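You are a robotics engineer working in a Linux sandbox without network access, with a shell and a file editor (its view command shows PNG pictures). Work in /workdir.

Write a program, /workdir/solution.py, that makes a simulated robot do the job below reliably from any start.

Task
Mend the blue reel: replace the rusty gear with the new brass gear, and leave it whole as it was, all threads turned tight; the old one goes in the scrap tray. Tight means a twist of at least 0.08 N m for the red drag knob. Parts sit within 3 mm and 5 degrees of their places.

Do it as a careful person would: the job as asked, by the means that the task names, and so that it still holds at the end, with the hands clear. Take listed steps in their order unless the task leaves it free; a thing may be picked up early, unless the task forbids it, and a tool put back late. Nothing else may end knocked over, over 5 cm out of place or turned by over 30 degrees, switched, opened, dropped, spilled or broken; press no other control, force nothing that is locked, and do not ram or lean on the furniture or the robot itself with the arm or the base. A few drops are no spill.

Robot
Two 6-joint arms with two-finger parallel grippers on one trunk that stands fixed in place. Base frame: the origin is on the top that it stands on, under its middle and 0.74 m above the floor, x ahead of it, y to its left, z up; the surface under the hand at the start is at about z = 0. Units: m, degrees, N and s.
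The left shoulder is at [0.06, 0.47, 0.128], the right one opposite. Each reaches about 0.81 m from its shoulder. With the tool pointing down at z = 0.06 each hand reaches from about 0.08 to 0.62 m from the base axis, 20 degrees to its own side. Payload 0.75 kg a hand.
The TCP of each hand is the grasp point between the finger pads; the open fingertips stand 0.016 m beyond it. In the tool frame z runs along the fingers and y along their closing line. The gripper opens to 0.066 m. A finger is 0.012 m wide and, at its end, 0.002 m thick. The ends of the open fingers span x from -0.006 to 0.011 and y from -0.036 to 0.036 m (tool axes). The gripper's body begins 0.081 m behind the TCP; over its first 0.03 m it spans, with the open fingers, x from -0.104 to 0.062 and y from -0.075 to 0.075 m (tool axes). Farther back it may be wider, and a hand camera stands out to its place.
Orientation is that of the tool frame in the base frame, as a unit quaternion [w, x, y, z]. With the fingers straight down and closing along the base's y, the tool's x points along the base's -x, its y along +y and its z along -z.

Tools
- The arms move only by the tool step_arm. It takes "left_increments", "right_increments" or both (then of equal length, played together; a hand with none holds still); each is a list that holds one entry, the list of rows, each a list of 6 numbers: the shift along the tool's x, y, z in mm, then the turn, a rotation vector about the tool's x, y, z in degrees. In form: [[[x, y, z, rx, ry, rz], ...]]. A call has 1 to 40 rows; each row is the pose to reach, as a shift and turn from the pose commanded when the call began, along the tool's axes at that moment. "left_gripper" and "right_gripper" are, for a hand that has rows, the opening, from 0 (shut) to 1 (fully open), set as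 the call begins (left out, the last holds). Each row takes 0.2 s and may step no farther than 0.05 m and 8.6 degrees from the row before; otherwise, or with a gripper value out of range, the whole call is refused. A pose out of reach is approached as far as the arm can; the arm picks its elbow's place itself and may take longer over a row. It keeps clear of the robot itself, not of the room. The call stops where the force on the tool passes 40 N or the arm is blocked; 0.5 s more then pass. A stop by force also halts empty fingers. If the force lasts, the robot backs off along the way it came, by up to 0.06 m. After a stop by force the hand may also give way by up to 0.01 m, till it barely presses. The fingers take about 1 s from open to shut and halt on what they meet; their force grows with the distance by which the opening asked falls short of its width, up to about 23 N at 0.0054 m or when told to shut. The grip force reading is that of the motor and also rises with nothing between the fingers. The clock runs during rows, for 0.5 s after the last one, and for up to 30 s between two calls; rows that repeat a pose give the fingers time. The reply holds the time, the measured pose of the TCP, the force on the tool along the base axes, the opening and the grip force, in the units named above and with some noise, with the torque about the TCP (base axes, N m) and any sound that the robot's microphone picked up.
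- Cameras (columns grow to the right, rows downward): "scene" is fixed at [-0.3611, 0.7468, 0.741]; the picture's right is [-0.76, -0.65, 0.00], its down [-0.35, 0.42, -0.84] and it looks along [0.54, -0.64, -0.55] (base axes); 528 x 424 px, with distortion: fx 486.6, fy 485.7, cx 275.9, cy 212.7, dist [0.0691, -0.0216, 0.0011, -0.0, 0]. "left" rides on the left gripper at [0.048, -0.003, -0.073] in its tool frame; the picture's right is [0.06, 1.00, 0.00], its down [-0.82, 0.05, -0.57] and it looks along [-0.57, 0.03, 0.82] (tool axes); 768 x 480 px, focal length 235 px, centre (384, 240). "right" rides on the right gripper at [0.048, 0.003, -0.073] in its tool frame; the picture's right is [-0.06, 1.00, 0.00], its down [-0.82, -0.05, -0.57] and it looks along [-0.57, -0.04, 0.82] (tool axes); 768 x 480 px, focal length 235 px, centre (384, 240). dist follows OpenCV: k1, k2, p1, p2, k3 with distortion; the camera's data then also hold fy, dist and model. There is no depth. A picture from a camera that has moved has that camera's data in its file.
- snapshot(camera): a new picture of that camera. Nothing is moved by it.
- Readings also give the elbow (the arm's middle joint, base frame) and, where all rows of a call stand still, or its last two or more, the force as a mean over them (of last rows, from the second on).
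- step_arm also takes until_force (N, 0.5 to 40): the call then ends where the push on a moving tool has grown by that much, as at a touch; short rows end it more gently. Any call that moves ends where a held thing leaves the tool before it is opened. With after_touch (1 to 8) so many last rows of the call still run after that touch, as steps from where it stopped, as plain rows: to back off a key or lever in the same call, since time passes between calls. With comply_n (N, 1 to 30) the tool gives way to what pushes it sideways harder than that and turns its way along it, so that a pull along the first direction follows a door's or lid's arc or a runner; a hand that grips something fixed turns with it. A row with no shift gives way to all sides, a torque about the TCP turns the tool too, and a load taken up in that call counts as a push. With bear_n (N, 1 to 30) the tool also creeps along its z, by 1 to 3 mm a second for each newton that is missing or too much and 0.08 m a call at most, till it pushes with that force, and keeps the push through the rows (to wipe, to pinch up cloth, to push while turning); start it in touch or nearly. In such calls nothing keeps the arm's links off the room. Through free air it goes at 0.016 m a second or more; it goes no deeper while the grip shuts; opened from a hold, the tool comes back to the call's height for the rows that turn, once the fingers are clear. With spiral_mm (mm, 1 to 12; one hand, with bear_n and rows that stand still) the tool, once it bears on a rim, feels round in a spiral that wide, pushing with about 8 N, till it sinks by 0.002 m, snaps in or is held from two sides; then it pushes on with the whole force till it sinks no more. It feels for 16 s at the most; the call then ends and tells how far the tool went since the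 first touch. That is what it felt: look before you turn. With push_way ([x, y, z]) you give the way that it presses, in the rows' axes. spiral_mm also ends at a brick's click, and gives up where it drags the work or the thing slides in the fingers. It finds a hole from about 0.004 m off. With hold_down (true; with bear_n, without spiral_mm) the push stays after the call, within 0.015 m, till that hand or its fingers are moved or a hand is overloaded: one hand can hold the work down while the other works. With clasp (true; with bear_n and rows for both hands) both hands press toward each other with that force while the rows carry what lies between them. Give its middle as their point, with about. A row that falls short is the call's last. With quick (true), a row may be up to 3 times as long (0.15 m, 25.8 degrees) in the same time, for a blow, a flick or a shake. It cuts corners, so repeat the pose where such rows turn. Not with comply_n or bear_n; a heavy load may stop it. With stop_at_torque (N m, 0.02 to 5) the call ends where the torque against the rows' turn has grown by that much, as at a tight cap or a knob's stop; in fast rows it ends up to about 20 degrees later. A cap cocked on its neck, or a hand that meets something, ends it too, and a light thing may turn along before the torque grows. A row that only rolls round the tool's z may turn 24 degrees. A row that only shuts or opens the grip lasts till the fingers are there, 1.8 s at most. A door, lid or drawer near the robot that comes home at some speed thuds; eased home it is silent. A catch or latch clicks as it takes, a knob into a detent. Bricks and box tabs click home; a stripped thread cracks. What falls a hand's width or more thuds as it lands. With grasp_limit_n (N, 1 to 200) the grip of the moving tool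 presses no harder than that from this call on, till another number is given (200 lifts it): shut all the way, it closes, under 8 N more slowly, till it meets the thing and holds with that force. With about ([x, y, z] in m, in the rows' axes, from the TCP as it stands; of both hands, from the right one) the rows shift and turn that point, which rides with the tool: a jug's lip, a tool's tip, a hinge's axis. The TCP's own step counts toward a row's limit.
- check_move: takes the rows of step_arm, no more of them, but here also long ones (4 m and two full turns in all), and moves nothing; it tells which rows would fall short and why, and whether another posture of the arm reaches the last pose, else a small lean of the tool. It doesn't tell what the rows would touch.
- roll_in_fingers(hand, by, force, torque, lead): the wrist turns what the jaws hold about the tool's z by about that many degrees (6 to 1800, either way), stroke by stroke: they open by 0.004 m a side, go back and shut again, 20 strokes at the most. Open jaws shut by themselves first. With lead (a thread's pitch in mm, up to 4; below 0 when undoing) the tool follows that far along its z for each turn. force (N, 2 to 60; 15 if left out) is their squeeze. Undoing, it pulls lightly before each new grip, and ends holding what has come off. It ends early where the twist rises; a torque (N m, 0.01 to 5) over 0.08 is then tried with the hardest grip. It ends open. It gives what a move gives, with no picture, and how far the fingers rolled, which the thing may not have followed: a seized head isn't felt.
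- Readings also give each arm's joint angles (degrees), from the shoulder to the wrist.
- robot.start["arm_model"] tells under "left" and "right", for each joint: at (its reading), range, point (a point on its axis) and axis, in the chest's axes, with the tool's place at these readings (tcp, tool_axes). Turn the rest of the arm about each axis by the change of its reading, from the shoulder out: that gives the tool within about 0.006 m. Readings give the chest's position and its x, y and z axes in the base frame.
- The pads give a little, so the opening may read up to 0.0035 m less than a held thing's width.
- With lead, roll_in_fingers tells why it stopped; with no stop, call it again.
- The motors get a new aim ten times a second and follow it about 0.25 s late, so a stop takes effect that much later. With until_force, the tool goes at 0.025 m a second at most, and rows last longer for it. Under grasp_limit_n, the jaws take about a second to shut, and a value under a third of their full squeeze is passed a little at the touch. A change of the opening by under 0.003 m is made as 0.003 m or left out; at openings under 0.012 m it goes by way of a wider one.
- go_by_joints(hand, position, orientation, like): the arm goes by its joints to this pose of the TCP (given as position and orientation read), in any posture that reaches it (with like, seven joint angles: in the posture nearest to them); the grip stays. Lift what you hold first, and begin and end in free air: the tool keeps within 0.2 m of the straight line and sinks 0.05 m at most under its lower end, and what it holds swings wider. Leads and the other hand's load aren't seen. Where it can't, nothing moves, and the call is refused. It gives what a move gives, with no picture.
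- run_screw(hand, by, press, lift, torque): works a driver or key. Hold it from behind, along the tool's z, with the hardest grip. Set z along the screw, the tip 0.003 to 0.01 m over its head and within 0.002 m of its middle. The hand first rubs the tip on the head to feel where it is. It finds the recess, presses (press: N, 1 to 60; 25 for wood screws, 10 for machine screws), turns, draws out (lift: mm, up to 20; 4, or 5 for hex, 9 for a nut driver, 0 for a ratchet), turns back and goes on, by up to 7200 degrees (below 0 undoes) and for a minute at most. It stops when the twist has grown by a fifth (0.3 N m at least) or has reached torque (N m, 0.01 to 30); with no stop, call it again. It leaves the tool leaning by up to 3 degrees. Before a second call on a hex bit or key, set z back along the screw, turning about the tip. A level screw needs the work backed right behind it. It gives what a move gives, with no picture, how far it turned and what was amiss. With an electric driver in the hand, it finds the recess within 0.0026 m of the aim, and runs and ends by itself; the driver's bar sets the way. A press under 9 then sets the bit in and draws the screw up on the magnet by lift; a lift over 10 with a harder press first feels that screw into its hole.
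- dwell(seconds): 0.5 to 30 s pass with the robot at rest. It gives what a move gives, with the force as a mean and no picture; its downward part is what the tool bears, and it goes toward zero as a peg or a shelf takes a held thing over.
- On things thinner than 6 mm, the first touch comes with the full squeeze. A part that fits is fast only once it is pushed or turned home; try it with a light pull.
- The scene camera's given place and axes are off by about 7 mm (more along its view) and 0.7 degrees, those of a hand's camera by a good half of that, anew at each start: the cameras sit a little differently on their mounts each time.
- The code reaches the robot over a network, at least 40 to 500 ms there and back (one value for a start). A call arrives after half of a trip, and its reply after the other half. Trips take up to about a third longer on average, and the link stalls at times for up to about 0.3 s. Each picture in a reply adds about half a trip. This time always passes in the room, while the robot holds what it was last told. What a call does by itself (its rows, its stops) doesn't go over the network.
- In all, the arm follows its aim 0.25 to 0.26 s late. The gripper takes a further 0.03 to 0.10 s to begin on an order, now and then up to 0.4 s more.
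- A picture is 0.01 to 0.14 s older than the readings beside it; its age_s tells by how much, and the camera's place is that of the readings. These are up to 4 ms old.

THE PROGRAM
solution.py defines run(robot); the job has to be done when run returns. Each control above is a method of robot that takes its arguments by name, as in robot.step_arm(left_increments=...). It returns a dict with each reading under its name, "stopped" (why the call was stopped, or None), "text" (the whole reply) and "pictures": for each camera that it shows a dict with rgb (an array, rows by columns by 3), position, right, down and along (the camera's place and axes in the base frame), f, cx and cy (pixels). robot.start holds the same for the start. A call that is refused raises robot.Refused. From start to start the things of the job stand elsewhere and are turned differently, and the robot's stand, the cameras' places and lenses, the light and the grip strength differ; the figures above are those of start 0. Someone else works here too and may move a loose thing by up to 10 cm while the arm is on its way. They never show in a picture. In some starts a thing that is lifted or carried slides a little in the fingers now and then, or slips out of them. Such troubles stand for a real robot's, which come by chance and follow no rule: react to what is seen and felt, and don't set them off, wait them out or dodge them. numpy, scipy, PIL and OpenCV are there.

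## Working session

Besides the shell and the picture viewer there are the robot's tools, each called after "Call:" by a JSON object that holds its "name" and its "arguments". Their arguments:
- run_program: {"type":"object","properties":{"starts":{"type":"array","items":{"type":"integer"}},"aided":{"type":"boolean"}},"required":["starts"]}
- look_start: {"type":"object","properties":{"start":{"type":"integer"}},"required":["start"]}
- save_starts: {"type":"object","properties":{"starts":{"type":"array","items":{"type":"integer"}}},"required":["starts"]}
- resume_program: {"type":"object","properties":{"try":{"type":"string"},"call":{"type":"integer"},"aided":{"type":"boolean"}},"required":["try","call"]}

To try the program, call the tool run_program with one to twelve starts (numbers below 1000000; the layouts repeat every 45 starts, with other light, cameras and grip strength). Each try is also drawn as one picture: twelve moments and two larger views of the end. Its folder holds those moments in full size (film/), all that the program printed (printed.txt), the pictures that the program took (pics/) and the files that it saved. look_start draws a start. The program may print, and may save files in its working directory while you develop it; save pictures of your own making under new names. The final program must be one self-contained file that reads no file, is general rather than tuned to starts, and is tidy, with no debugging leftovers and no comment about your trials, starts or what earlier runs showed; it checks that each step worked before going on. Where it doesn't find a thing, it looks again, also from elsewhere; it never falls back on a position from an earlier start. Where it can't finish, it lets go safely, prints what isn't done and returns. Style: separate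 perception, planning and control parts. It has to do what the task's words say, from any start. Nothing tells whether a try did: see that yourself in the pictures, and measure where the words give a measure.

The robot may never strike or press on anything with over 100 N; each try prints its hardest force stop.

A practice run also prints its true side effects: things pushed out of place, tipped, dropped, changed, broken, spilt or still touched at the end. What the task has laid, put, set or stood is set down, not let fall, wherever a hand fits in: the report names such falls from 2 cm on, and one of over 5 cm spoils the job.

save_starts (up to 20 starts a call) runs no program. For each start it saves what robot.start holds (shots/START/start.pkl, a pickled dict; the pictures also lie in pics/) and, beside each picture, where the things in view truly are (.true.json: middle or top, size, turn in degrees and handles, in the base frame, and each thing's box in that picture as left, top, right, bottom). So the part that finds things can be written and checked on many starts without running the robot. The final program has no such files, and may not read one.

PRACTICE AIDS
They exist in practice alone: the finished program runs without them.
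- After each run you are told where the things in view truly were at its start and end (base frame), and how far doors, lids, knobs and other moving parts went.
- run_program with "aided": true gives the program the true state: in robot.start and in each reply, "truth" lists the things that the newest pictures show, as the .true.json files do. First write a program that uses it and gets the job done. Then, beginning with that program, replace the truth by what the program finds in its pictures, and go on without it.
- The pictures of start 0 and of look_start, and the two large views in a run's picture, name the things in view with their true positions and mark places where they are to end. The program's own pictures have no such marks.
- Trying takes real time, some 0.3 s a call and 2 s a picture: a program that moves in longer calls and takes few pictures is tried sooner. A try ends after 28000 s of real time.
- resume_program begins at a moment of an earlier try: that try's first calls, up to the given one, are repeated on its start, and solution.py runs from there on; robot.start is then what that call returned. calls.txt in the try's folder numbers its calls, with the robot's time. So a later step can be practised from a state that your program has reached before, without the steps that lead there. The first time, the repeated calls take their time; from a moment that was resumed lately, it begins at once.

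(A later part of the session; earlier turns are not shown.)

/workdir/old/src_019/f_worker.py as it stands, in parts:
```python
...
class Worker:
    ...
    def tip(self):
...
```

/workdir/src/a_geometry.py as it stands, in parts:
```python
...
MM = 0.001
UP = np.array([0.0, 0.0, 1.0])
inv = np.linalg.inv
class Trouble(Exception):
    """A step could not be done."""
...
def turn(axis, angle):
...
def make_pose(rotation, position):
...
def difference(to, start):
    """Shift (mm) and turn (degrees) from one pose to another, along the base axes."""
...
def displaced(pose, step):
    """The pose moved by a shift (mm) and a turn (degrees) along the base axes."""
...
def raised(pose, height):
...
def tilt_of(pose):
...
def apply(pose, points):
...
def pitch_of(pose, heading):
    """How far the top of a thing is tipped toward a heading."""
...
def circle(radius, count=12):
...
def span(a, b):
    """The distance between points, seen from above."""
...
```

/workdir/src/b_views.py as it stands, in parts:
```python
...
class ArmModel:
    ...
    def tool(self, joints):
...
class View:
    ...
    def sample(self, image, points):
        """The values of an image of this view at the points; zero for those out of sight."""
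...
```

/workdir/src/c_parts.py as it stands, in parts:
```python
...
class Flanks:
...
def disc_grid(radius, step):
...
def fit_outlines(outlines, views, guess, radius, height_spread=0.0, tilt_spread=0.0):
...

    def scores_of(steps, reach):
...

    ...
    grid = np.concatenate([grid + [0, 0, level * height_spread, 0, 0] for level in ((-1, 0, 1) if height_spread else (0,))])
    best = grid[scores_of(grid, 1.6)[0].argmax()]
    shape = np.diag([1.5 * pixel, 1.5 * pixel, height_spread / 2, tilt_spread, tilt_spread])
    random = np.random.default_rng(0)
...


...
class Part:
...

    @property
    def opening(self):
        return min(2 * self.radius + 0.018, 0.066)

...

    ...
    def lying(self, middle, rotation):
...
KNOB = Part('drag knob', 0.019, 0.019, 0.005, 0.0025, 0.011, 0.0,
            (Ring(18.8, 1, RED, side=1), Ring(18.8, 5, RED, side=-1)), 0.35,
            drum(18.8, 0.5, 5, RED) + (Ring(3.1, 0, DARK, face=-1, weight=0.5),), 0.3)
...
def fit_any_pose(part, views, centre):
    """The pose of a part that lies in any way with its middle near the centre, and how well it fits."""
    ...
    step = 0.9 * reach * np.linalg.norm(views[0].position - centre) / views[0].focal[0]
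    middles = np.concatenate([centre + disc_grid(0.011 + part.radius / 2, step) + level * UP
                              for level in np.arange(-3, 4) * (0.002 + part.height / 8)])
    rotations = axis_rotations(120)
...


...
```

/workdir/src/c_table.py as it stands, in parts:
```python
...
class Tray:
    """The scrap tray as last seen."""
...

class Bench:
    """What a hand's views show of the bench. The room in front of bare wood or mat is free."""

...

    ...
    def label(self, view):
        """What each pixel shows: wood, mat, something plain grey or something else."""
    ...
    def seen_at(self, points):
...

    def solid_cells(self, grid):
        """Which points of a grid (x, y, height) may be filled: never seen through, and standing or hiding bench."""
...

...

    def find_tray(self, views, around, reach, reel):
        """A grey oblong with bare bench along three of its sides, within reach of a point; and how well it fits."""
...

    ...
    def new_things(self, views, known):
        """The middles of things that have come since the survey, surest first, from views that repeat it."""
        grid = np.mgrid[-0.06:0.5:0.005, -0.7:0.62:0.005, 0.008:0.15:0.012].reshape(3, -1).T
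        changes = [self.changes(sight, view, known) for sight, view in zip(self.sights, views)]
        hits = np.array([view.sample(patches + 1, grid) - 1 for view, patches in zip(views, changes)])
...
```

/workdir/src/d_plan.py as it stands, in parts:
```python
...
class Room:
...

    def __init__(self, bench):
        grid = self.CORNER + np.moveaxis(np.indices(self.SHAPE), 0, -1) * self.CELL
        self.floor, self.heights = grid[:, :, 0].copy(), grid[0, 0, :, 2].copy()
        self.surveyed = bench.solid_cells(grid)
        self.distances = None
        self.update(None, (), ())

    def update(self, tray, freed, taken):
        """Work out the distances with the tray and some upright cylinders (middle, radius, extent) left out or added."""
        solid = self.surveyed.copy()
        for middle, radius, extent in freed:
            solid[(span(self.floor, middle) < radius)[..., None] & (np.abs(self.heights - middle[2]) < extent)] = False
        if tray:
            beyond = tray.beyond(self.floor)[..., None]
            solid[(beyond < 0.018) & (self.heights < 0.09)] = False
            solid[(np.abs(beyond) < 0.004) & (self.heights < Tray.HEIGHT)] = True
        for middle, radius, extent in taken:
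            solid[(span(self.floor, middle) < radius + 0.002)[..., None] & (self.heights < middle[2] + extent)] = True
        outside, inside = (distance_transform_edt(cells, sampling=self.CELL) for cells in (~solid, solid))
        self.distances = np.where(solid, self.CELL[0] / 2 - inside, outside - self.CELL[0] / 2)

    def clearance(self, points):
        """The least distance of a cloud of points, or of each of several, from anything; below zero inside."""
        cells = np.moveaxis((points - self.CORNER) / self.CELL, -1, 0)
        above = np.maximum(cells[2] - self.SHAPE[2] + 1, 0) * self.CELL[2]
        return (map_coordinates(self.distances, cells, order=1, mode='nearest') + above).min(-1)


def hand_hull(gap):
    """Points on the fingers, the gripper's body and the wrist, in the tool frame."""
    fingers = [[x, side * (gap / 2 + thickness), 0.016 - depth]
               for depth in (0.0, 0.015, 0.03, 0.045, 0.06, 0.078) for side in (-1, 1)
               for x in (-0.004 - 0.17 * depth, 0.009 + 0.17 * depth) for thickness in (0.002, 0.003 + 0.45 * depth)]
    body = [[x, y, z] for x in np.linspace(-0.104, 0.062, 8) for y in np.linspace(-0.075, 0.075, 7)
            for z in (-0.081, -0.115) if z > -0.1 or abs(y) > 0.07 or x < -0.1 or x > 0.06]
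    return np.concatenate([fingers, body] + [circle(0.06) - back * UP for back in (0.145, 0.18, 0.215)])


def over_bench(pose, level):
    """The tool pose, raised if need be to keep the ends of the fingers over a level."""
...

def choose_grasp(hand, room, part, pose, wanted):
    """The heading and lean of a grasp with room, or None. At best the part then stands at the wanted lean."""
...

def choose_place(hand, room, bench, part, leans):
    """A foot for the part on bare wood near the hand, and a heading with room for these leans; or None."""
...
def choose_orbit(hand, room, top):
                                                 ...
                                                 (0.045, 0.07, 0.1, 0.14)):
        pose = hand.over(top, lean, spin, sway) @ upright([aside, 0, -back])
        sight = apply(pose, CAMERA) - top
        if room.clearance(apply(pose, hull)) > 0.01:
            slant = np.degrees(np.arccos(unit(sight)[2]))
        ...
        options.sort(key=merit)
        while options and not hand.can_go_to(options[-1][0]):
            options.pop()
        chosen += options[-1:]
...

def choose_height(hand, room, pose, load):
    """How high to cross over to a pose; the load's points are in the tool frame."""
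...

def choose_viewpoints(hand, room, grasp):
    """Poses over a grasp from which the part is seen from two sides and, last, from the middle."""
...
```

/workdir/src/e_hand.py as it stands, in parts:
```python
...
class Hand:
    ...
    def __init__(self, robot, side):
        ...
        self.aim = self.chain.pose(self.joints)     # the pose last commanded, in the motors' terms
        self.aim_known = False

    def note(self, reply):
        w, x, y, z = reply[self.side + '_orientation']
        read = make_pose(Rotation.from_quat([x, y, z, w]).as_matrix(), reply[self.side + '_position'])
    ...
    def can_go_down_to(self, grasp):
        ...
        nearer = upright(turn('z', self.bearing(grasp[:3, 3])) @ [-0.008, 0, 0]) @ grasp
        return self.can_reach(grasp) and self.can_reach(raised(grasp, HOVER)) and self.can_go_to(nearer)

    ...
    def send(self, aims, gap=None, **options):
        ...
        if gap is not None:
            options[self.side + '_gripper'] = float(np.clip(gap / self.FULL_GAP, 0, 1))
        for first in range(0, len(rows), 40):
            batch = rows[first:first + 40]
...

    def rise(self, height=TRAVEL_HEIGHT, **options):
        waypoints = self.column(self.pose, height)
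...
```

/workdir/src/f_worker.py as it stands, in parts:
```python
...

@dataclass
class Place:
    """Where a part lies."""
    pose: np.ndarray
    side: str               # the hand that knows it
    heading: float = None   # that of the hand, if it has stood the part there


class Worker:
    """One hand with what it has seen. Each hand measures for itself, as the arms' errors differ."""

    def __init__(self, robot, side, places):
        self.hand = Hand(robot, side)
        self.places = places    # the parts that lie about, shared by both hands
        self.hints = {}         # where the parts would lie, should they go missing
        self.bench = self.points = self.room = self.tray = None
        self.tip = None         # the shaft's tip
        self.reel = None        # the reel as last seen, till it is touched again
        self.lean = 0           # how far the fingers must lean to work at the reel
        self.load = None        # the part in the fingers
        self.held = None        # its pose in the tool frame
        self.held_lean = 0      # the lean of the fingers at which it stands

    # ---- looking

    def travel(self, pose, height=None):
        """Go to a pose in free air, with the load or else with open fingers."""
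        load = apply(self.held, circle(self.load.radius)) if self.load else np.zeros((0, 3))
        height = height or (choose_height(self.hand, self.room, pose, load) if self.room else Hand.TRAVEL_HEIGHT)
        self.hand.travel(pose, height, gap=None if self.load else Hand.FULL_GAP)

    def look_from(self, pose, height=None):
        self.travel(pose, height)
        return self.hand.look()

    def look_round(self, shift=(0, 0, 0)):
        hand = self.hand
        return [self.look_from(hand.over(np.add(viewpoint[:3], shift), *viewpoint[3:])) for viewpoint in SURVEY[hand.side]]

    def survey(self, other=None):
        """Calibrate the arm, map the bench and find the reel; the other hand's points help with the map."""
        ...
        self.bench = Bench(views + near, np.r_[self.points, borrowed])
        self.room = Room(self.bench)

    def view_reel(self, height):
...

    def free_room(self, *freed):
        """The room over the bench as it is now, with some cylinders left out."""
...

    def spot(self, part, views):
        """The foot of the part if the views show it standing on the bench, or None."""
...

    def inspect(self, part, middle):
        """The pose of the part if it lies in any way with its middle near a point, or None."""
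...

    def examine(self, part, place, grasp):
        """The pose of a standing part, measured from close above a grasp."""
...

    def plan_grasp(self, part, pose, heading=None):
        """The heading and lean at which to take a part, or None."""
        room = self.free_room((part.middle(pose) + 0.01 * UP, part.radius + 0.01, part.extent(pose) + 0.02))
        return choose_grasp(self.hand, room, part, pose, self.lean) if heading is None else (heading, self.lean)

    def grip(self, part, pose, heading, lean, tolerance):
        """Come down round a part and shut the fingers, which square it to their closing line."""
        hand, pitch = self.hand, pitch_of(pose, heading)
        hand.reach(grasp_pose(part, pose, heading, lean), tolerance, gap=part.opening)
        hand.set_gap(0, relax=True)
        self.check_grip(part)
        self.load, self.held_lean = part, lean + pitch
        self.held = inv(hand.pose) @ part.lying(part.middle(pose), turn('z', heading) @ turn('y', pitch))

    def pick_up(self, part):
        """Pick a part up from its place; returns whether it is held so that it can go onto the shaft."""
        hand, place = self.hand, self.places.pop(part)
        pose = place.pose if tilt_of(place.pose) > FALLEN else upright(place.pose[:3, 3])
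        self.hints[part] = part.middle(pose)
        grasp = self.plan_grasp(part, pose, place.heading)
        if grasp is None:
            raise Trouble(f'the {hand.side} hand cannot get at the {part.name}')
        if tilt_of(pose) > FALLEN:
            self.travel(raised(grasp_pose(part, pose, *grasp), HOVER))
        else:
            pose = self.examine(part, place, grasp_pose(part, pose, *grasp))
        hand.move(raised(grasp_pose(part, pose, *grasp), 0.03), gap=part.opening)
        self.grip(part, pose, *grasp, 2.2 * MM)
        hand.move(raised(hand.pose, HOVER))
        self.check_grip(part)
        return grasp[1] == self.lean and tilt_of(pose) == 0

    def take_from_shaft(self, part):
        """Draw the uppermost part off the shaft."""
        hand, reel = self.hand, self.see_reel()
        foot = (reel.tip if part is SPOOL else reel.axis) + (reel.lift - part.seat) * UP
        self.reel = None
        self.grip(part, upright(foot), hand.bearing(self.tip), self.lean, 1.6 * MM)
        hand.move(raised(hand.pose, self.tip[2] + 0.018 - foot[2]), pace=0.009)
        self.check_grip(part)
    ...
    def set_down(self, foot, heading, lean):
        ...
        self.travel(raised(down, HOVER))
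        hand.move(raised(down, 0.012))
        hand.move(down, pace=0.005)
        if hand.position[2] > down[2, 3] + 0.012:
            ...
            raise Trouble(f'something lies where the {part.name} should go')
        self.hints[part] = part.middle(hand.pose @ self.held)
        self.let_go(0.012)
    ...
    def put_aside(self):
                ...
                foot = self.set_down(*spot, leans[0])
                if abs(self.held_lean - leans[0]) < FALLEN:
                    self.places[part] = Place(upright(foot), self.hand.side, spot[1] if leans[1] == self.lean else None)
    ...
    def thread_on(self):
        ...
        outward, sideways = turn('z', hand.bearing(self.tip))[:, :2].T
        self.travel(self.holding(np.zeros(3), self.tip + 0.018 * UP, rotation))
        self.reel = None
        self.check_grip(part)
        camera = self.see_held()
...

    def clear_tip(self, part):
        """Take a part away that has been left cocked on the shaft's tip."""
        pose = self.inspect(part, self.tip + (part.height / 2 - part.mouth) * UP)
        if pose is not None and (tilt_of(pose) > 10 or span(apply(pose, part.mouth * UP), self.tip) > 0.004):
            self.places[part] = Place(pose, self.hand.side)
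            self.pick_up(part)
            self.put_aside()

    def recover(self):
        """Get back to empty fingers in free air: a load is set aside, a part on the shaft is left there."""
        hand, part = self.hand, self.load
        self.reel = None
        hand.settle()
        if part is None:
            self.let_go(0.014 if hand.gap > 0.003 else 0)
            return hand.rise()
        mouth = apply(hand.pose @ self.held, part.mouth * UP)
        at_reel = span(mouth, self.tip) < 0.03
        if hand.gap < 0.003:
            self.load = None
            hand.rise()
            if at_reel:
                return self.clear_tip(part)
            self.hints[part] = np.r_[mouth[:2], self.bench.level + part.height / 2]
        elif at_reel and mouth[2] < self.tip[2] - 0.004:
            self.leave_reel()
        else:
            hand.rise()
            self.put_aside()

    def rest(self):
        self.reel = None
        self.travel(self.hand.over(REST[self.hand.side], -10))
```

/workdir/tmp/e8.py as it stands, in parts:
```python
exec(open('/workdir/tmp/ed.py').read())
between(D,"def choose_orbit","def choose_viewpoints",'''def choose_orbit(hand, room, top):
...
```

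```bash
cd /workdir; for n in 70 71; do echo == $n; X="< travel|fit_outlines|read_reel|< move|> recover|> rest|> examine|see_held|slide_home|put_on_shaft|> thread_on|choose_place|> put_aside|SOUND" W=125 tmp/lt 027_start$n 230 | awk '/SABOT/{p=1} p' | grep -E "SABOT|TRUE|!!|fit_any|choose_grasp|grip held|=====|set_down" | head -60; done
```

```text
== 70
 419 SABOTAGE brass gear tip [151.3 -40.5 200.]
 422 !! thread_on sabotage
 430 TRUE brass gear [313. 106. 12. 90.]
 447 < fit_any_pose views [54, 55, 56, 57] from [149.8 -47.1 180.2] -> ([147.1 -54.3 191.9] t88.7, 0.1795) middle [146.8 -59.
 542 < fit_any_pose views [68, 69, 70, 71] from [316.3 115.1 9.6] -> ([313.5 102.2 12.5] t88.1, 0.4378) middle [316.1 107. 12
 542 < choose_grasp (62.11, 24) pitch 88 room 24
 542 < choose_grasp (62.11, 24) pitch 88 room 24
 569 < grip held [4.9 -0.4 10.6] t67.9 lean 112
 570 > set_down [384.1 -554. 4.1] -15 48 
 607 TRUE brass gear [404. -561. 6. 180.]
 640 < fit_any_pose views [72, 73, 74, 75] from [383.3 -554.9 17.8] -> ([405.4 -559.9 10.] t95.0, 0.3399) middle [410.8 -559.
 640 < choose_grasp (5.395, -36) pitch 95 room 24
 640 < choose_grasp (5.395, -36) pitch 95 room 24
 662 < grip held [5.6 -0.7 11.8] t121.1 lean 59
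 663 > set_down [396.1 -554. 4.1] -15 48 
 688 TRUE brass gear [391. -562. 12. 90.]
 694 !! grip the fingers do not hold the brass gear
 753 < fit_any_pose views [81, 82, 83, 84] from [395.9 -553.1 9.6] -> ([392.2 -558.5 12.8] t91.8, 0.4356) middle [397.4 -560.
 753 < choose_grasp (-10.93, -36) pitch 92 room 28
 753 < choose_grasp (-10.93, -36) pitch 92 room 28
 775 < grip held [5.7 -0.3 12.2] t124.4 lean 56
 776 > set_down [396.1 -554. 4.1] -15 48 
 801 TRUE brass gear [390. -555. 6. 0.]
 808 !! grip the fingers do not hold the brass gear
 867 < fit_any_pose views [91, 92, 93, 94] from [395.6 -553.9 9.6] -> ([397.8 -551.2 1.3] t4.2, 0.5319) middle [397.8 -551.6 
 867 < choose_grasp (2.472, 0) pitch 0 room 18
 867 < choose_grasp (-93.53, 0) pitch 0 room 27
 891 < grip held [1.1 0.5 18.7] t179.8 lean 0
 903 TRUE brass gear [155. -50. 195. 0.]
 923 TRUE brass gear [155. -50. 116. 0.]
 941 < grip held [1.6 -0.9 17.4] t179.7 lean 0
 948 TRUE spool bearing [153. -49. 190. 0.]
 967 TRUE spool bearing [155. -50. 125. 0.]
 983 < grip held [0.7 -1.9 49.4] t179.9 lean 0
 989 TRUE gold spool [153. -49. 216. 0.]
 990 SABOTAGE spool tip [159. -50.3 228.9]
 995 !! thread_on sabotage
 1002 TRUE gold spool [155. -50. 133. 0.]
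 1024 < fit_any_pose views [113, 114, 115, 116] from [158.7 -49.9 175.9] -> ([160.5 -49.8 168.8] t177.1, 0.3093) middle [159.
 1024 < choose_grasp (84.56, -18) pitch 180 room 30
 1042 < grip held [6.5 0.1 1.] t18.0 lean 162
 1044 > set_down [252.1 -350. 4.1] -90 48 
 1076 TRUE gold spool [242. -370. 29. 90.]
 1113 < fit_any_pose views [120, 121, 122, 123] from [251.7 -348.9 40.] -> ([248.2 -394.2 28.3] t88.3, 0.4411) middle [248.1 
 1113 < choose_grasp (89.93, -36) pitch 88 room 23
 1113 < choose_grasp (89.93, -36) pitch 88 room 23
 1131 < grip held [11.3 -0.9 16.8] t128.1 lean 52
 1132 > set_down [240.1 -374. 4.1] -75 48 
 1159 TRUE gold spool [234. -376. 26. 0.]
 1167 < grip held [-0.1 1. 50.4] t179.8 lean 0
 1178 TRUE gold spool [155. -50. 212. 0.]
 1199 TRUE gold spool [155. -50. 133. 0.]
 1215 < grip held [1.1 -1.4 16.6] t179.9 lean 0
 1221 TRUE red drag knob [153. -49. 196. 0.]
 1222 SABOTAGE drag knob tip [162.5 -43.9 196.5]
 1226 !! thread_on sabotage
 1229 > set_down [240.1 -206. 4.1] 45 0 
 1247 TRUE red drag knob [248. -193. 10. 0.]
 1263 < grip held [1.4 -0.7 15.7] t179.7 lean 0
 1269 TRUE red drag knob [153. -49. 197. 0.]
== 71
 244 SABOTAGE drag knob away [216.7 -194.2 250.8]
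 248 !! set_down sabotage
 254 TRUE red drag knob [168. -159. 10. 180.]
 293 < fit_any_pose views [33, 34, 35, 36] from [215.9 -195.1 12.2] -> ([209.9 -168.2 27.6] t94.4, 0.03703) middle [208.9 -17
 377 < fit_any_pose views [44, 45, 46, 47] from [165. -159.3 13.3] -> ([162.7 -154.1 20.4] t179.6, 0.547) middle [162.7 -154.
 377 < choose_grasp (72.02, 48) pitch -180 room 8
 387 !! grip something is in the way of the right hand
 402 < grip held [0.9 0.6 48.4] t179.8 lean 0
 405 > set_down [240.2 -218.1 2.7] 60 0 
 422 TRUE spool bearing [155. -50. 125. 0.]
 422 TRUE gold spool [245. -224. 26. 0.]
 422 TRUE rusty gear [154. -50. 116. 0.]
 429 < grip held [1.2 0.3 17.2] t179.9 lean 0
 431 > set_down [216.2 -326.1 2.7] 45 0 
 452 TRUE spool bearing [218. -331. 4. 0.]
 454 ===== scrap_rusty_gear
 475 < grip held [2. -0.2 17.6] t179.7 lean 0
 478 < choose_grasp (94.64, 0) pitch 0 room 7
 478 > set_down [105. -247. 6.7] 94.64 0 
 492 TRUE rusty gear [108. -252. 10. 0.]
 507 ===== build_reel
 530 < choose_grasp (-61.69, 22) pitch 0 room 29
 544 < grip held [4.5 0.8 17.9] t158.0 lean 22
 551 TRUE brass gear [152. -48. 198. 0.]
 580 TRUE brass gear [155. -51. 116. 0.]
 597 < grip held [0.5 0.5 16.5] t179.7 lean 0
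 602 SABOTAGE bearing back [209. -146.3 269.3]
 604 !! thread_on sabotage
 610 TRUE spool bearing [216. -149. 4. 0.]
 651 < fit_any_pose views [81, 82, 83, 84] from [207.7 -144.5 6.7] -> ([211. -144.6 0.3] t2.9, 0.4355) middle [211.2 -144.4 4
 651 < choose_grasp (-30.87, 0) pitch 1 room -4
 651 < choose_grasp (-30.87, 0) pitch 0 room -4
 684 < grip held [1.4 0.8 16.4] t179.7 lean 0
 694 TRUE spool bearing [155. -52. 194. 1.]
 716 TRUE spool bearing [155. -50. 125. 0.]
 733 < grip held [0.8 0.8 48.6] t179.8 lean 0
 739 TRUE gold spool [156. -51. 212. 2.]
 756 TRUE gold spool [155. -50. 133. 0.]
 759 < choose_grasp (72.02, 48) pitch -180 room 6
 770 < grip held [-1.5 -0.2 9.2] t48.4 lean -132
 771 > set_down [252.2 -410.1 2.7] -75 -36 
 798 TRUE red drag knob [239. -399. 11. 137.]
 822 < fit_any_pose views [99, 100, 101, 102] from [251.5 -410.9 21.2] -> ([237.2 -400.6 20.2] t138.7, 0.5304) middle [238.7 
 822 < choose_grasp (89.43, -27) pitch 139 room 29
 822 < choose_grasp (89.43, -27) pitch 139 room 29
 841 < grip held [4.1 -1.1 8.8] t67.7 lean 112
 843 > set_down [252.2 -410.1 2.7] -75 48 
 870 TRUE red drag knob [256. -393. 10. 0.]
 894 < fit_any_pose views [103, 104, 105, 106] from [251.8 -410.2 22.7] -> ([254.3 -388.8 3.2] t1.6, 0.4916) middle [254.6 -3
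 894 < choose_grasp (86.72, 0) pitch -1 room 35
 894 < choose_grasp (86.72, 0) pitch 0 room 35
 916 < grip held [0.8 -1.2 14.3] t179.8 lean 0
 924 SABOTAGE drag knob back [258.3 -198.8 269.5]
 928 !! thread_on sabotage
 934 TRUE red drag knob [292. -258. 10. 0.]
 979 < fit_any_pose views [113, 114, 115, 116] from [267. -206.7 12.2] -> ([285.4 -247.5 15.] t67.1, 0.2199) middle [280.3 -2
 1043 < fit_any_pose views [124, 125, 126, 127] from [288.3 -254.2 12.2] -> ([289.5 -252. 2.7] t0.2, 0.4828) middle [289.5 -2
 1043 < choose_grasp (171.6, 0) pitch 0 room 14
 1043 < choose_grasp (171.6, 0) pitch 0 room 14
 1061 < grip held [1.2 -0.3 15.3] t180.0 lean 0
```

```bash
cd /workdir; grep -E "^ *(78[0-9]|79[0-9]|80[0-9]) " runs/027_start70/log.txt | cut -c1-150 | tail -16; echo; grep -E "^ *(122[0-9]|123[0-9]) " runs/027_start70/log.txt | cut -c1-130 | head -12; grep -B6 "cannot go straight" runs/027_start71/log.txt | cut -c1-150
```

```text
  792    < move [ 388.8 -552.4   47.6] err [-0.2 -0.3  3.6] gap 0.0348
  792  > see_reel #355
  792  > pick_up brass gear #355
  792   > examine brass gear [ 397.1 -554.3   22.6] t180.0 
  801    < travel [ 432.8 -531.    98.3] err [-0.7  2.3  0.7] gap 0.066
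  801    TRUE brass gear [ 390. -555.    6.    0.]
  802    < move [ 436.9 -564.6   97.5] err [-0.8  0.6 -0.1] gap 0.066
  804    < move [ 396.8 -554.4   84.4] err [-0.2 -0.1  1.9] gap 0.066
  804    < fit_outlines views [85, 86, 87] from [ 395.6 -553.9    4.1] t0.0 -> ([ 396.4 -553.3    4.1] t0.0, 0.7052)
  804    < fit_outlines views [85, 86, 87] from [ 396.4 -553.3    4.1] t0.0 -> ([ 396.7 -553.9    1.1] t2.0, 0.7309)
  805   < move [ 398.  -552.5   53.5] err [0.2 1.1 0.9] gap 0.042
  805   > grip brass gear [ 396.4 -553.3    4.1] t0.0 -15 0 0.0022 
  807    < move [ 398.  -552.3   23.4] err [0.1 1.3 0.8] gap 0.042
  808    < set_gap 0.0135 [ 398.2 -552.    23.9]
  808   !! grip the fingers do not hold the brass gear
  808  > recover #366

 1221    < travel [157.4 -47.1 207.4] err [-0.7  1.4  0.9] gap 0.0363
 1221    > see_held 
 1221     TRUE red drag knob [153. -49. 196.   0.]
 1221     < fit_outlines views [134] from [158.5 -48.5 190.8] t0.1 -> ([157.1 -49.1 190.8] t0.1, 0.4281)
 1221    < see_held held [ 1.9 -0.2 16.6] t179.9 lean 0
 1222    < move [162.5 -43.9 196.5] err [-0.4  0.6 -0.1] gap 0.0363
 1222    SABOTAGE drag knob tip [162.5 -43.9 196.5]
 1224    < set_gap 0.0444 [162.7 -43.7 196.3]
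 1226    < set_gap 0.0069 [163.1 -43.7 196.2]
 1226   !! thread_on sabotage
 1226  > recover #607
 1229   > put_aside 
 1197  > put_aside #595
 1197   < choose_place ([ 360.2 -554.1    2.7], -15) leans {np.float64(48.0), 0} room 24
 1197   > set_down [ 360.2 -554.1    2.7] -15 48 
 1208    < travel [ 349.2 -551.6   89.3] err [-0.4 -1.7  0.4] gap 0.0371
 1209     SOUND ["right hand out of reach, approached as far as the arm can: row 2 (row 2: the arm can't take that pose from this posture;"]
 1209    < move [ 348.7 -549.6   70.6] err [-0.9  0.4 29.7] gap 0.0371
 1209    !! move the right hand cannot go straight to [ 0.35  -0.55   0.029]
```

```bash
cd /workdir; cp -r src old/src_027; cat tmp/ed.py; cat src/a_geometry.py | sed -n 1,105p
```

```text
def sub(f,a,b):
    f='/workdir/'+f; s=open(f).read(); assert s.count(a)==1,(f,a[:70],s.count(a)); open(f,'w').write(s.replace(a,b))
def between(f,a,b,new):
    f='/workdir/'+f; s=open(f).read(); i=s.index(a); j=s.index(b,i+1) if b else len(s); open(f,'w').write(s[:i]+new+s[j:])
G='src/a_geometry.py'; V='src/b_views.py'; P='src/c_parts.py'; T='src/c_table.py'; D='src/d_plan.py'; H='src/e_hand.py'; W='src/f_worker.py'; J='src/g_job.py'
"""Replace the rusty gear of the fishing reel with the brass one.

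Lengths are in metres and angles in degrees unless a name says otherwise.
Poses are 4 x 4 matrices in the base frame.
"""
from dataclasses import dataclass
from functools import lru_cache
from itertools import product

import cv2
import numpy as np
import scipy.sparse as sparse
from scipy.ndimage import distance_transform_edt, map_coordinates, maximum_filter
from scipy.spatial import cKDTree
from scipy.spatial.transform import Rotation

# =============================================================================
# Geometry
# =============================================================================

MM = 0.001
UP = np.array([0.0, 0.0, 1.0])
inv = np.linalg.inv


class Trouble(Exception):
    """A step could not be done."""


def unit(v):
    return v / np.linalg.norm(v, axis=-1, keepdims=True)


def turn(axis, angle):
    return Rotation.from_euler(axis, angle, degrees=True).as_matrix()


def nearest_rotation(matrix):
    u, _, v = np.linalg.svd(matrix)
    return u @ v


def make_pose(rotation, position):
    pose = np.eye(4)
    pose[:3, :3], pose[:3, 3] = rotation, position
    return pose


def pose_of(step):
    """The pose for a shift in mm and a rotation vector in degrees."""
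    return make_pose(Rotation.from_rotvec(step[3:], degrees=True).as_matrix(), np.asarray(step[:3]) * MM)


def step_of(pose):
    """The shift in mm and the rotation vector in degrees of a pose."""
    return np.r_[pose[:3, 3] / MM, Rotation.from_matrix(pose[:3, :3]).as_rotvec(degrees=True)]


def difference(to, start):
    """Shift (mm) and turn (degrees) from one pose to another, along the base axes."""
    return step_of(make_pose(to[:3, :3] @ start[:3, :3].T, to[:3, 3] - start[:3, 3]))


def displaced(pose, step):
    """The pose moved by a shift (mm) and a turn (degrees) along the base axes."""
    change = pose_of(step)
    return make_pose(change[:3, :3] @ pose[:3, :3], pose[:3, 3] + change[:3, 3])


def raised(pose, height):
    return make_pose(pose[:3, :3], pose[:3, 3] + height * UP)


def upright(position):
    return make_pose(np.eye(3), position)


def tilt_of(pose):
    return np.degrees(np.arccos(np.clip(pose[2, 2], -1, 1)))


def apply(pose, points):
    return np.asarray(points) @ pose[:3, :3].T + pose[:3, 3]


def pointing_down(position, heading, pitch=0.0, roll=0.0):
    """A tool pose with the fingers down and the hand's camera facing the heading."""
    rotation = turn('z', heading) @ turn('y', pitch) @ turn('x', roll) @ np.diag([-1.0, 1.0, -1.0])
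    return make_pose(rotation, position)


def heading_of(pose):
    return np.degrees(np.arctan2(-pose[1, 0], -pose[0, 0]))


def pitch_of(pose, heading):
    """How far the top of a thing is tipped toward a heading."""
    ahead, _, up = pose[:3, 2] @ turn('z', heading)
    return np.degrees(np.arctan2(ahead, up))


def circle(radius, count=12):
    angles = np.linspace(0, 2 * np.pi, count, endpoint=False)
    return radius * np.c_[np.cos(angles), np.sin(angles), 0 * angles]
```

```bash
cd /workdir; cat > tmp/e1.py <<'EOF'
exec(open('/workdir/tmp/ed.py').read())
sub(G,"def upright(position):",'''def drawn_back(pose, way):
    """A tool pose drawn back along the fingers."""
    return make_pose(pose[:3, :3], pose[:3, 3] - way * pose[:3, 2])


def upright(position):''')

# ---- perception
sub(P,"    best = grid[scores_of(grid, 1.6)[0].argmax()]\n",
"    best = grid[np.concatenate([scores_of(steps, 1.6)[0] for steps in np.array_split(grid, len(grid) // 5000 + 1)]).argmax()]\n")
sub(P,'''disc_grid(0.011 + part.radius / 2, step) + level * UP
                              for level in np.arange(-3, 4) * (0.002 + part.height / 8)])''',
'''disc_grid(0.02 + part.radius / 2, step) + level * UP
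                              for level in np.arange(-2, 3) * (0.002 + part.height / 8)])''')
sub(P,'''    @property
    def righting(self):''','''    def resting(self, point, floor):
        """About where its middle is if it rests in some way at a point, on a floor of that height."""
        return np.r_[point[:2], floor + (self.height / 2 + self.radius) / 2]

    @property
    def righting(self):''')
sub(T,'''class Bench:
''','''@dataclass
class Cradle:
    """The room that the reel takes in its cradle."""
    tip: np.ndarray         # the shaft's tip
    angle: float            # the direction of the reel's foot
    spool_on: bool = True

    # Boxes between two corners, in mm from the shaft's tip with x toward the foot.
    SUPPORTS = [(-66, -76, -175, 66, 76, -160),     # the cradle's plate
                (-43, -32, -160, 43, 32, -130),     # its block
                (-29, -29, -90, 29, 29, -64)]       # the rotor
    OTHERS = [(-32, -20, -130, 34, 30, -88),        # the body
              (-10, -47, -88, 10, -31, -35), (-10, 31, -88, 10, 47, -35),       # the rotor's arms
              (-63, -34, -48, -36, 34, -20), (-40, -48, -48, 0, -32, -24), (-40, 32, -48, 0, 48, -24),   # the bail
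              (30, -7, -118, 86, 7, -88), (81, -10, -141, 91, 10, -56),         # the stem and the foot
              (-55, 24, -120, 8, 56, -100), (-64, 54, -121, -36, 89, -93),      # the crank
              (-4, -4, -64, 4, 4, 1)]               # the shaft
    SPOOL = [(-29, -29, -64, 29, 29, -10), (-19, -19, -10, 19, 19, 14)]

    def boxes(self):
        return np.reshape(self.SUPPORTS + self.OTHERS + self.SPOOL * self.spool_on, (-1, 2, 3)) * MM

    def local(self, points):
        return (points - self.tip) @ turn('z', self.angle)

    def distance(self, points, floor=-1.0):
        """How far the points are from what reaches above a floor; below zero inside."""
        low, high = np.moveaxis(self.boxes()[self.boxes()[:, 1, 2] + self.tip[2] > floor], 1, 0)
        outside = np.abs(self.local(points)[..., None, :] - (low + high) / 2) - (high - low) / 2
        return (np.linalg.norm(np.maximum(outside, 0), axis=-1) + np.minimum(outside.max(-1), 0)).min(-1)

    def covers(self, points, margin):
        """Whether the points are over the plate, or within a margin of that."""
        return (np.abs(self.local(points)[..., :2]) < self.boxes()[0, 1, :2] + margin).all(-1)

    def floor_under(self, point, level):
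        """The height of what a thing with its middle at this point would rest on."""
        local = self.local(point)
        tops = [self.tip[2] + high[2] for _, high in self.boxes()[:len(self.SUPPORTS)]
                if (np.abs(local[:2]) < high[:2]).all() and local[2] > high[2] - 0.003]
        return max(tops + [level])


class Bench:
''')
sub(T,'''    def solid_cells(self, grid):''','''    def sees_through(self, views, points):
        """Whether any of some further views shows bare bench behind the points."""
        return np.isin([view.sample(self.label(view), points) for view in views], self.BARE).any(0)

    def solid_cells(self, grid):''')
sub(T,'''    def find_tray(self''','''    def find_cradle(self, tip):
        """The reel in its cradle, turned so that least of it lies where bare bench is seen."""
        shares = np.array(list(product((0.03, 0.5, 0.97), (0.03, 0.5, 0.97), (0.9,))))
        points = np.concatenate([low + shares * (high - low) for low, high in Cradle(tip, 0).boxes()])
        return Cradle(tip, min(range(0, 360, 2), key=lambda angle: np.isin(
            self.seen_at(tip + points @ turn('z', angle).T), self.BARE).sum()))

    def find_tray(self''')
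sub(T,"for sight, view in zip(self.sights, views)]","for sight, view in zip(self.sights[-len(views):], views)]")
sub(T,"from views that repeat it.","from views that repeat its last.")

# ---- planning
between(D,"    def __init__(self, bench):","    def clearance(",'''    def __init__(self, bench):
        self.bench = bench
        self.grid = self.CORNER + np.moveaxis(np.indices(self.SHAPE), 0, -1) * self.CELL
        self.floor, self.heights = self.grid[:, :, 0], self.grid[0, 0, :, 2]
        self.surveyed = bench.solid_cells(self.grid)
        self.distances = None

    def carve(self, views):
        """Free what further views see through."""
        self.surveyed[self.surveyed] = ~self.bench.sees_through(views, self.grid[self.surveyed])

    def fill(self, point, radius, height):
        self.surveyed[self.column(point, radius)[..., None] & (self.heights < height)] = True

    def column(self, point, radius):
        return span(self.floor, point) < radius

    def update(self, cradle, tray, taken, freed=None):
        """Work out the distances with upright cylinders (middle, radius, extent) added, and one left out with its floor."""
        solid, floor = self.surveyed.copy(), -1.0
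        near = self.column(cradle.tip, 0.2)
        solid[near] &= cradle.distance(self.grid[near]) > 0.018
        solid[cradle.covers(self.floor, 0.012)] = False
        if freed:
            middle, radius, extent = freed
            solid[self.column(middle, radius + 0.01)[..., None] & (self.heights < middle[2] + extent + 0.03)] = False
            floor = middle[2] - extent + 0.005
        if tray:
            beyond = tray.beyond(self.floor)[..., None]
            solid[(beyond < 0.018) & (self.heights < 0.09)] = False
            solid[(np.abs(beyond) < 0.004) & (self.heights < Tray.HEIGHT)] = True
        for middle, radius, extent in taken:
            solid[self.column(middle, radius + 0.002)[..., None] & (self.heights < middle[2] + extent)] = True
        outside, inside = (distance_transform_edt(cells, sampling=self.CELL) for cells in (~solid, solid))
        self.distances = np.where(solid, self.CELL[0] / 2 - inside, outside - self.CELL[0] / 2)
        self.distances[near] = np.minimum(self.distances[near], cradle.distance(self.grid[near], floor))

''')
between(D,"def hand_hull(gap):","def over_bench",'''def hand_hull(gap, step=0.024):
    """Points about a step apart on the fingers, the camera, the gripper's body and the wrist, in the tool frame."""
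    def spaced(first, last):
        return np.linspace(first, last, round((last - first) / step) + 1)

    fingers = [[x, side * (gap / 2 + thickness), 0.016 - depth] for depth in spaced(0, 0.12) * 0.65 for side in (-1, 1)
               for x in (-0.004 - 0.17 * depth, 0.009 + 0.17 * depth) for thickness in (0.002, 0.003 + 0.45 * depth)]
    camera = [[x, y, -0.074 + 0.6 * (x - 0.048)] for x in spaced(0.03, 0.068) for y in spaced(-0.023, 0.023)]
    body = [[x, y, z] for x in spaced(-0.104, 0.062) for y in spaced(-0.075, 0.075)
            for z in (-0.081, -0.115) if z > -0.1 or abs(y) > 0.07 or x < -0.1 or x > 0.06]
    return np.concatenate([fingers, camera, body] + [circle(0.06) - back * UP for back in (0.145, 0.18, 0.215)])


def way_in(pose, hull, back):
    """The points of a hull as it comes down from above to a pose, for the last part along the fingers."""
    poses = [drawn_back(pose, way) for way in np.arange(0, back + MM, 0.02)]
    return np.concatenate([apply(one, hull) for one in poses + [raised(poses[-1], up) for up in (0.03, 0.06, 0.1)]])


''')
between(D,"def choose_grasp(","def choose_place(",'''def choose_grasp(hand, room, part, pose, wanted, failed=()):
    """The heading and lean of a grasp with room, or None. At best the part then stands at the wanted lean."""
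    hull, bearing, options = hand_hull(part.opening, 0.012), hand.bearing(pose[:3, 3]), []
    for spin in np.arange(-160, 161, 10 if tilt_of(pose) < FALLEN else 4):
        askew = abs(pose[:3, 2] @ turn('z', bearing + spin)[:, 1]) * (tilt_of(pose) > FALLEN)
        for lean in {wanted, 0, -18, 24, -27, 36, *LEAN_RANGE} if askew < 0.45 else ():
            grasp = grasp_pose(part, pose, bearing + spin, lean)
            clearance = room.clearance(way_in(grasp, hull, HOVER))
            standing_lean = lean + pitch_of(pose, bearing + spin)
            left_over = abs(standing_lean - np.clip(standing_lean, *LEAN_RANGE))
            failures = sum(np.linalg.norm(difference(grasp, other)) < 35 for other in failed)
            merit = (min(clearance, 0.025) + 4 * min(clearance, 0.006) - 6e-5 * abs(spin) - 1e-4 * abs(lean)
                     - 0.05 * askew - 0.001 * left_over - 0.022 * (abs(standing_lean - wanted) > 1)
                     - 0.1 * (askew > 0.2) - 0.03 * failures)
            options += [(merit, bearing + spin, lean)] * bool(clearance > -0.003)
    for _, heading, lean in sorted(options, reverse=True):
        if hand.can_go_down_to(grasp_pose(part, pose, heading, lean)):
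            return heading, lean
    return None


''')
sub(D,'''        pose = hand.over(top, lean, spin, sway) @ upright([aside, 0, -back])
        sight = apply(pose, CAMERA) - top
        if room.clearance(apply(pose, hull)) > 0.01:''','''        pose = hand.over(top, lean, spin, sway) @ upright([aside, 0, -back])
        sight = apply(pose, CAMERA) - top
        if room.clearance(way_in(pose, hull, 0)) > 0.012:''')
sub(D,"        while options and not hand.can_go_to(options[-1][0]):\n","        while options and not (hand.can_go_to(options[-1][0]) and choose_height(hand, room, options[-1][0])[1] > 0):\n")
between(D,"def choose_height(","def choose_viewpoints",'''def choose_height(hand, room, pose, load=np.zeros((0, 3))):
    """How high to cross over to a pose, and the room that there is then; the load's points are in the tool frame."""
    hull, options = np.r_[hand_hull(hand.FULL_GAP), load], []
    for height in hand.TRAVEL_HEIGHT + np.array([0, 0.025, 0.05]):
        poses = [hand.model.tool(joints) for joints in hand.route(pose, height)]
        options.append((height, min([room.clearance(apply(one, hull)) for one in poses if one[2, 3] > height - 0.005] + [1])))
        if options[-1][1] > 0.008:
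            break
    return max(options, key=lambda option: option[1])


''')

# ---- hand
sub(H,"return self.can_reach(grasp) and self.can_reach(raised(grasp, HOVER)) and self.can_go_to(nearer)",
"return (all(self.can_reach(pose) for pose in (grasp, raised(grasp, HOVER), drawn_back(grasp, HOVER)))\n                and self.can_go_to(nearer))")
between(H,"    def rise(self","    def travel(self",'''    def feel_way(self, pose, **options):
        """Go straight to a pose by short stages, each of them checked, so that little is pressed or pushed."""
        start, step = self.pose, difference(pose, self.pose)
        for part in np.linspace(0, 1, int(np.linalg.norm(step[:3]) / 22) + 2)[1:]:
            self.move(displaced(start, step * part), pace=0.01, **options)
            if np.linalg.norm(displaced(start, step * part)[:3, 3] - self.position) > 7 * MM:
                raise Trouble(f'something is in the way of the {self.side} hand')

    def rise(self, height=TRAVEL_HEIGHT, back=0.0):
        """Go up to a height, after drawing back so far along the fingers."""
        start = drawn_back(self.pose, back)
        waypoints = ([self.solve_leaning(start)] if back else []) + self.column(start, height)
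        if waypoints:
            self.play(self.sweep([self.joints] + waypoints))

''')
sub(H,"        self.aim_known = False\n\n    def note","        self.aim_known = False\n        self.shut = False       # whether the fingers were last told to shut\n\n    def note")
sub(H,"            options[self.side + '_gripper'] = float(np.clip(gap / self.FULL_GAP, 0, 1))\n",
"            options[self.side + '_gripper'], self.shut = float(np.clip(gap / self.FULL_GAP, 0, 1)), gap == 0\n")

# ---- worker
sub(W,'''    heading: float = None   # that of the hand, if it has stood the part there
''','''    heading: float = None   # that of the hand, if it has stood the part there
    inspected: bool = False # whether the pose comes from close views
''')
sub(W,"self.bench = self.points = self.room = self.tray = None","self.bench = self.points = self.room = self.cradle = self.tray = None")
sub(W,"# the reel as last seen, till it is touched again","# the reel as last seen, till the hand touches or leaves it")
sub(W,'''        self.held_lean = 0      # the lean of the fingers at which it stands
''','''        self.held_lean = 0      # the lean of the fingers at which it stands
        self.held_well = True   # whether it stood when it was taken, and has not turned since
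        self.failed = []        # the grasps that were tried since the last good one
''')
sub(W,'''        height = height or (choose_height(self.hand, self.room, pose, load) if self.room else Hand.TRAVEL_HEIGHT)
''','''        height = height or (choose_height(self.hand, self.room, pose, load)[0] if self.room else Hand.TRAVEL_HEIGHT)
        self.reel = None
''')
sub(W,"        self.room = Room(self.bench)\n","        self.cradle, self.room = self.bench.find_cradle(self.tip), Room(self.bench)\n        self.free_room()\n")
between(W,"    def free_room(self","    def spot(self",'''    def free_room(self, freed=None):
        """The room over the bench as it is now, with a cylinder left out if need be."""
        self.cradle.tip, self.cradle.spool_on = self.tip, SPOOL not in self.places
        self.room.update(self.cradle, self.tray, self.known_things(), freed)
        return self.room

''')
between(W,"    def inspect(self","    def examine(self",'''    def orbit(self, point):
        """Close views of what lies under a point, from several sides; none if there is no room for that."""
        poses = choose_orbit(self.hand, self.free_room(), point)
        views = [self.look_from(pose) for pose in poses if len(poses) > 2]
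        if views:
            self.room.carve(views)
        return views

    def likely_places(self, part):
        """Where a missing part may be: where it lay last, where something has come, where something looks like it."""
        if part in self.hints:
            yield self.hints.pop(part)
        count = len(SURVEY[self.hand.side]) + len(ROUND_KNOB[self.hand.side])
        views = [self.look_from(view.tool) for view in self.bench.views[-count:]]
        yield from self.bench.new_things(views, self.known_things() + [(self.tip - 0.027 * UP, SPOOL.radius, 0.037)])
        if SPOOL in self.places:
            yield self.tip - 0.058 * UP     # on the rotor
        foot = self.spot(part, views)
        if foot is not None:
            yield part.middle(upright(foot))

    def search(self, part):
        """Look for a part and note its place; returns whether it was found where this hand can take it."""
        for middle in self.likely_places(part):
            floor = self.cradle.floor_under(middle, self.bench.level)
            afloat = middle[2] - floor > part.radius + 0.014
            if afloat or any(span(middle, other) < radius for other, radius, _ in self.known_things()):
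                continue
            views = self.orbit(part.resting(middle, floor) + part.radius * UP)
            pose, score = fit_any_pose(part, views, part.resting(middle, floor)) if views else (None, 0)
            if score > part.fair_fit and self.cradle.distance(part.middle(pose)) > 0:
                pose = pose if tilt_of(pose) > FALLEN else part.lying(part.middle(pose), np.eye(3))
                if self.plan_grasp(part, pose):
                    self.places[part] = Place(pose, self.hand.side, inspected=True)
                    return True
        return False

''')
between(W,"    def plan_grasp(self","    def take_from_shaft",'''    def plan_grasp(self, part, pose, heading=None):
        """The heading and lean at which to take a part, or None."""
        room = self.free_room((part.middle(pose), part.radius, part.extent(pose)))
        return choose_grasp(self.hand, room, part, pose, self.lean, self.failed) if heading is None else (heading, self.lean)

    def grip(self, part, pose, heading, lean, tolerance):
        """Come down round a part and shut the fingers, which square it to their closing line."""
        hand, pitch = self.hand, pitch_of(pose, heading)
        hand.reach(grasp_pose(part, pose, heading, lean), tolerance, gap=part.opening)
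        hand.set_gap(0, relax=True)
        self.check_grip(part)
        self.load, self.held_lean, self.held_well = part, lean + pitch, tilt_of(pose) < FALLEN
        self.held = inv(hand.pose) @ part.lying(part.middle(pose), turn('z', heading) @ turn('y', pitch))

    def pick_up(self, part):
        """Pick a part up from its place; returns whether it is held so that it can go onto the shaft."""
        hand, place = self.hand, self.places.pop(part)
        pose = place.pose if place.inspected else upright(place.pose[:3, 3])
        self.hints[part] = part.middle(pose)
        grasp = self.plan_grasp(part, pose, place.heading)
        if grasp is None:
            raise Trouble(f'the {hand.side} hand cannot get at the {part.name}')
        if place.inspected:
            self.travel(drawn_back(grasp_pose(part, pose, *grasp), HOVER))
        else:
            pose = self.examine(part, place, grasp_pose(part, pose, *grasp))
            hand.move(drawn_back(grasp_pose(part, pose, *grasp), HOVER))
        self.failed.append(grasp_pose(part, pose, *grasp))
        hand.set_gap(part.opening)
        hand.feel_way(drawn_back(self.failed[-1], 0.02))
        self.grip(part, pose, *grasp, 2.2 * MM)
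        self.failed.clear()
        hand.move(drawn_back(hand.pose, HOVER))
        self.check_grip(part)
        return grasp[1] == self.lean and tilt_of(pose) == 0

''')
sub(W,"self.tip[2] + 0.018 - foot[2]), pace=0.009)","self.tip[2] + 0.018 - foot[2]), pace=0.007)")
between(W,"        hand.move(raised(down, 0.012))\n","        self.hints[part] = part.middle(hand.pose @ self.held)",'''        self.check_grip(part)
        try:
            hand.feel_way(raised(down, 0.012))
            hand.move(down, pace=0.005)
            if hand.position[2] > down[2, 3] + 0.012:
                raise Trouble(f'something lies where the {part.name} should go')
        except Trouble:
            if self.holds(part):
                self.room.fill(foot, 0.04, min(hand.position[2], 0.06))
            raise
''')
sub(W,"if abs(self.held_lean - leans[0]) < FALLEN:","if self.held_well and abs(self.held_lean - leans[0]) < FALLEN:")
sub(W,'''        self.travel(self.holding(np.zeros(3), self.tip + 0.018 * UP, rotation))
        self.reel = None
''','''        self.travel(self.holding(np.zeros(3), self.tip + 0.018 * UP, rotation))
''')
between(W,"    def clear_tip(self",None,'''    def clear_tip(self, part):
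        """Take a part away that has been left cocked on the shaft's tip."""
        middle = self.tip + (part.height / 2 - part.mouth) * UP
        views = self.orbit(middle + part.radius * UP)
        if not views or (part is not KNOB and fit_outlines(
                part.outlines, views, upright(self.tip - part.seat * UP), 0.004)[1] > part.good_fit):
            return
        pose, score = fit_any_pose(part, views, middle)
        if score > part.fair_fit and (tilt_of(pose) > 10 or span(apply(pose, part.mouth * UP), self.tip) > 0.004):
            self.places[part] = Place(pose, self.hand.side, inspected=True)
            self.pick_up(part)
            self.put_aside()

    def recover(self):
        """Get back to empty fingers in free air: a load is set aside, a part on the shaft is left there."""
        hand, part = self.hand, self.load
        self.reel = None
        hand.settle()
        if part is None:
            self.let_go(0.014 * hand.shut)
            return hand.rise(back=0.04 * (hand.position[2] < 0.1))
        mouth = apply(hand.pose @ self.held, part.mouth * UP)
        at_reel = span(mouth, self.tip) < 0.03 and mouth[2] > self.tip[2] - 0.08
        if at_reel and hand.gap < 0.008:
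            if hand.gap > 0.003:        # the fingers have shut on the shaft and may have lifted the reel
                hand.move(raised(hand.pose, -0.01), pace=0.004)
            self.let_go(0.03)
            hand.rise()
            self.clear_tip(part)
        elif hand.gap < 0.003:
            self.load, self.hints[part] = None, np.r_[mouth[:2], self.bench.level]
            hand.rise(back=0.04 * (hand.position[2] < 0.1))
        elif at_reel and mouth[2] < self.tip[2] - 0.004:
            self.leave_reel()
        else:
            self.held_well &= self.holds(part)
            hand.rise()
            self.put_aside()

    def rest(self):
        self.travel(self.hand.over(REST[self.hand.side], -10))


''')
EOF
python3 tmp/e1.py
```

```text
(no output)
```

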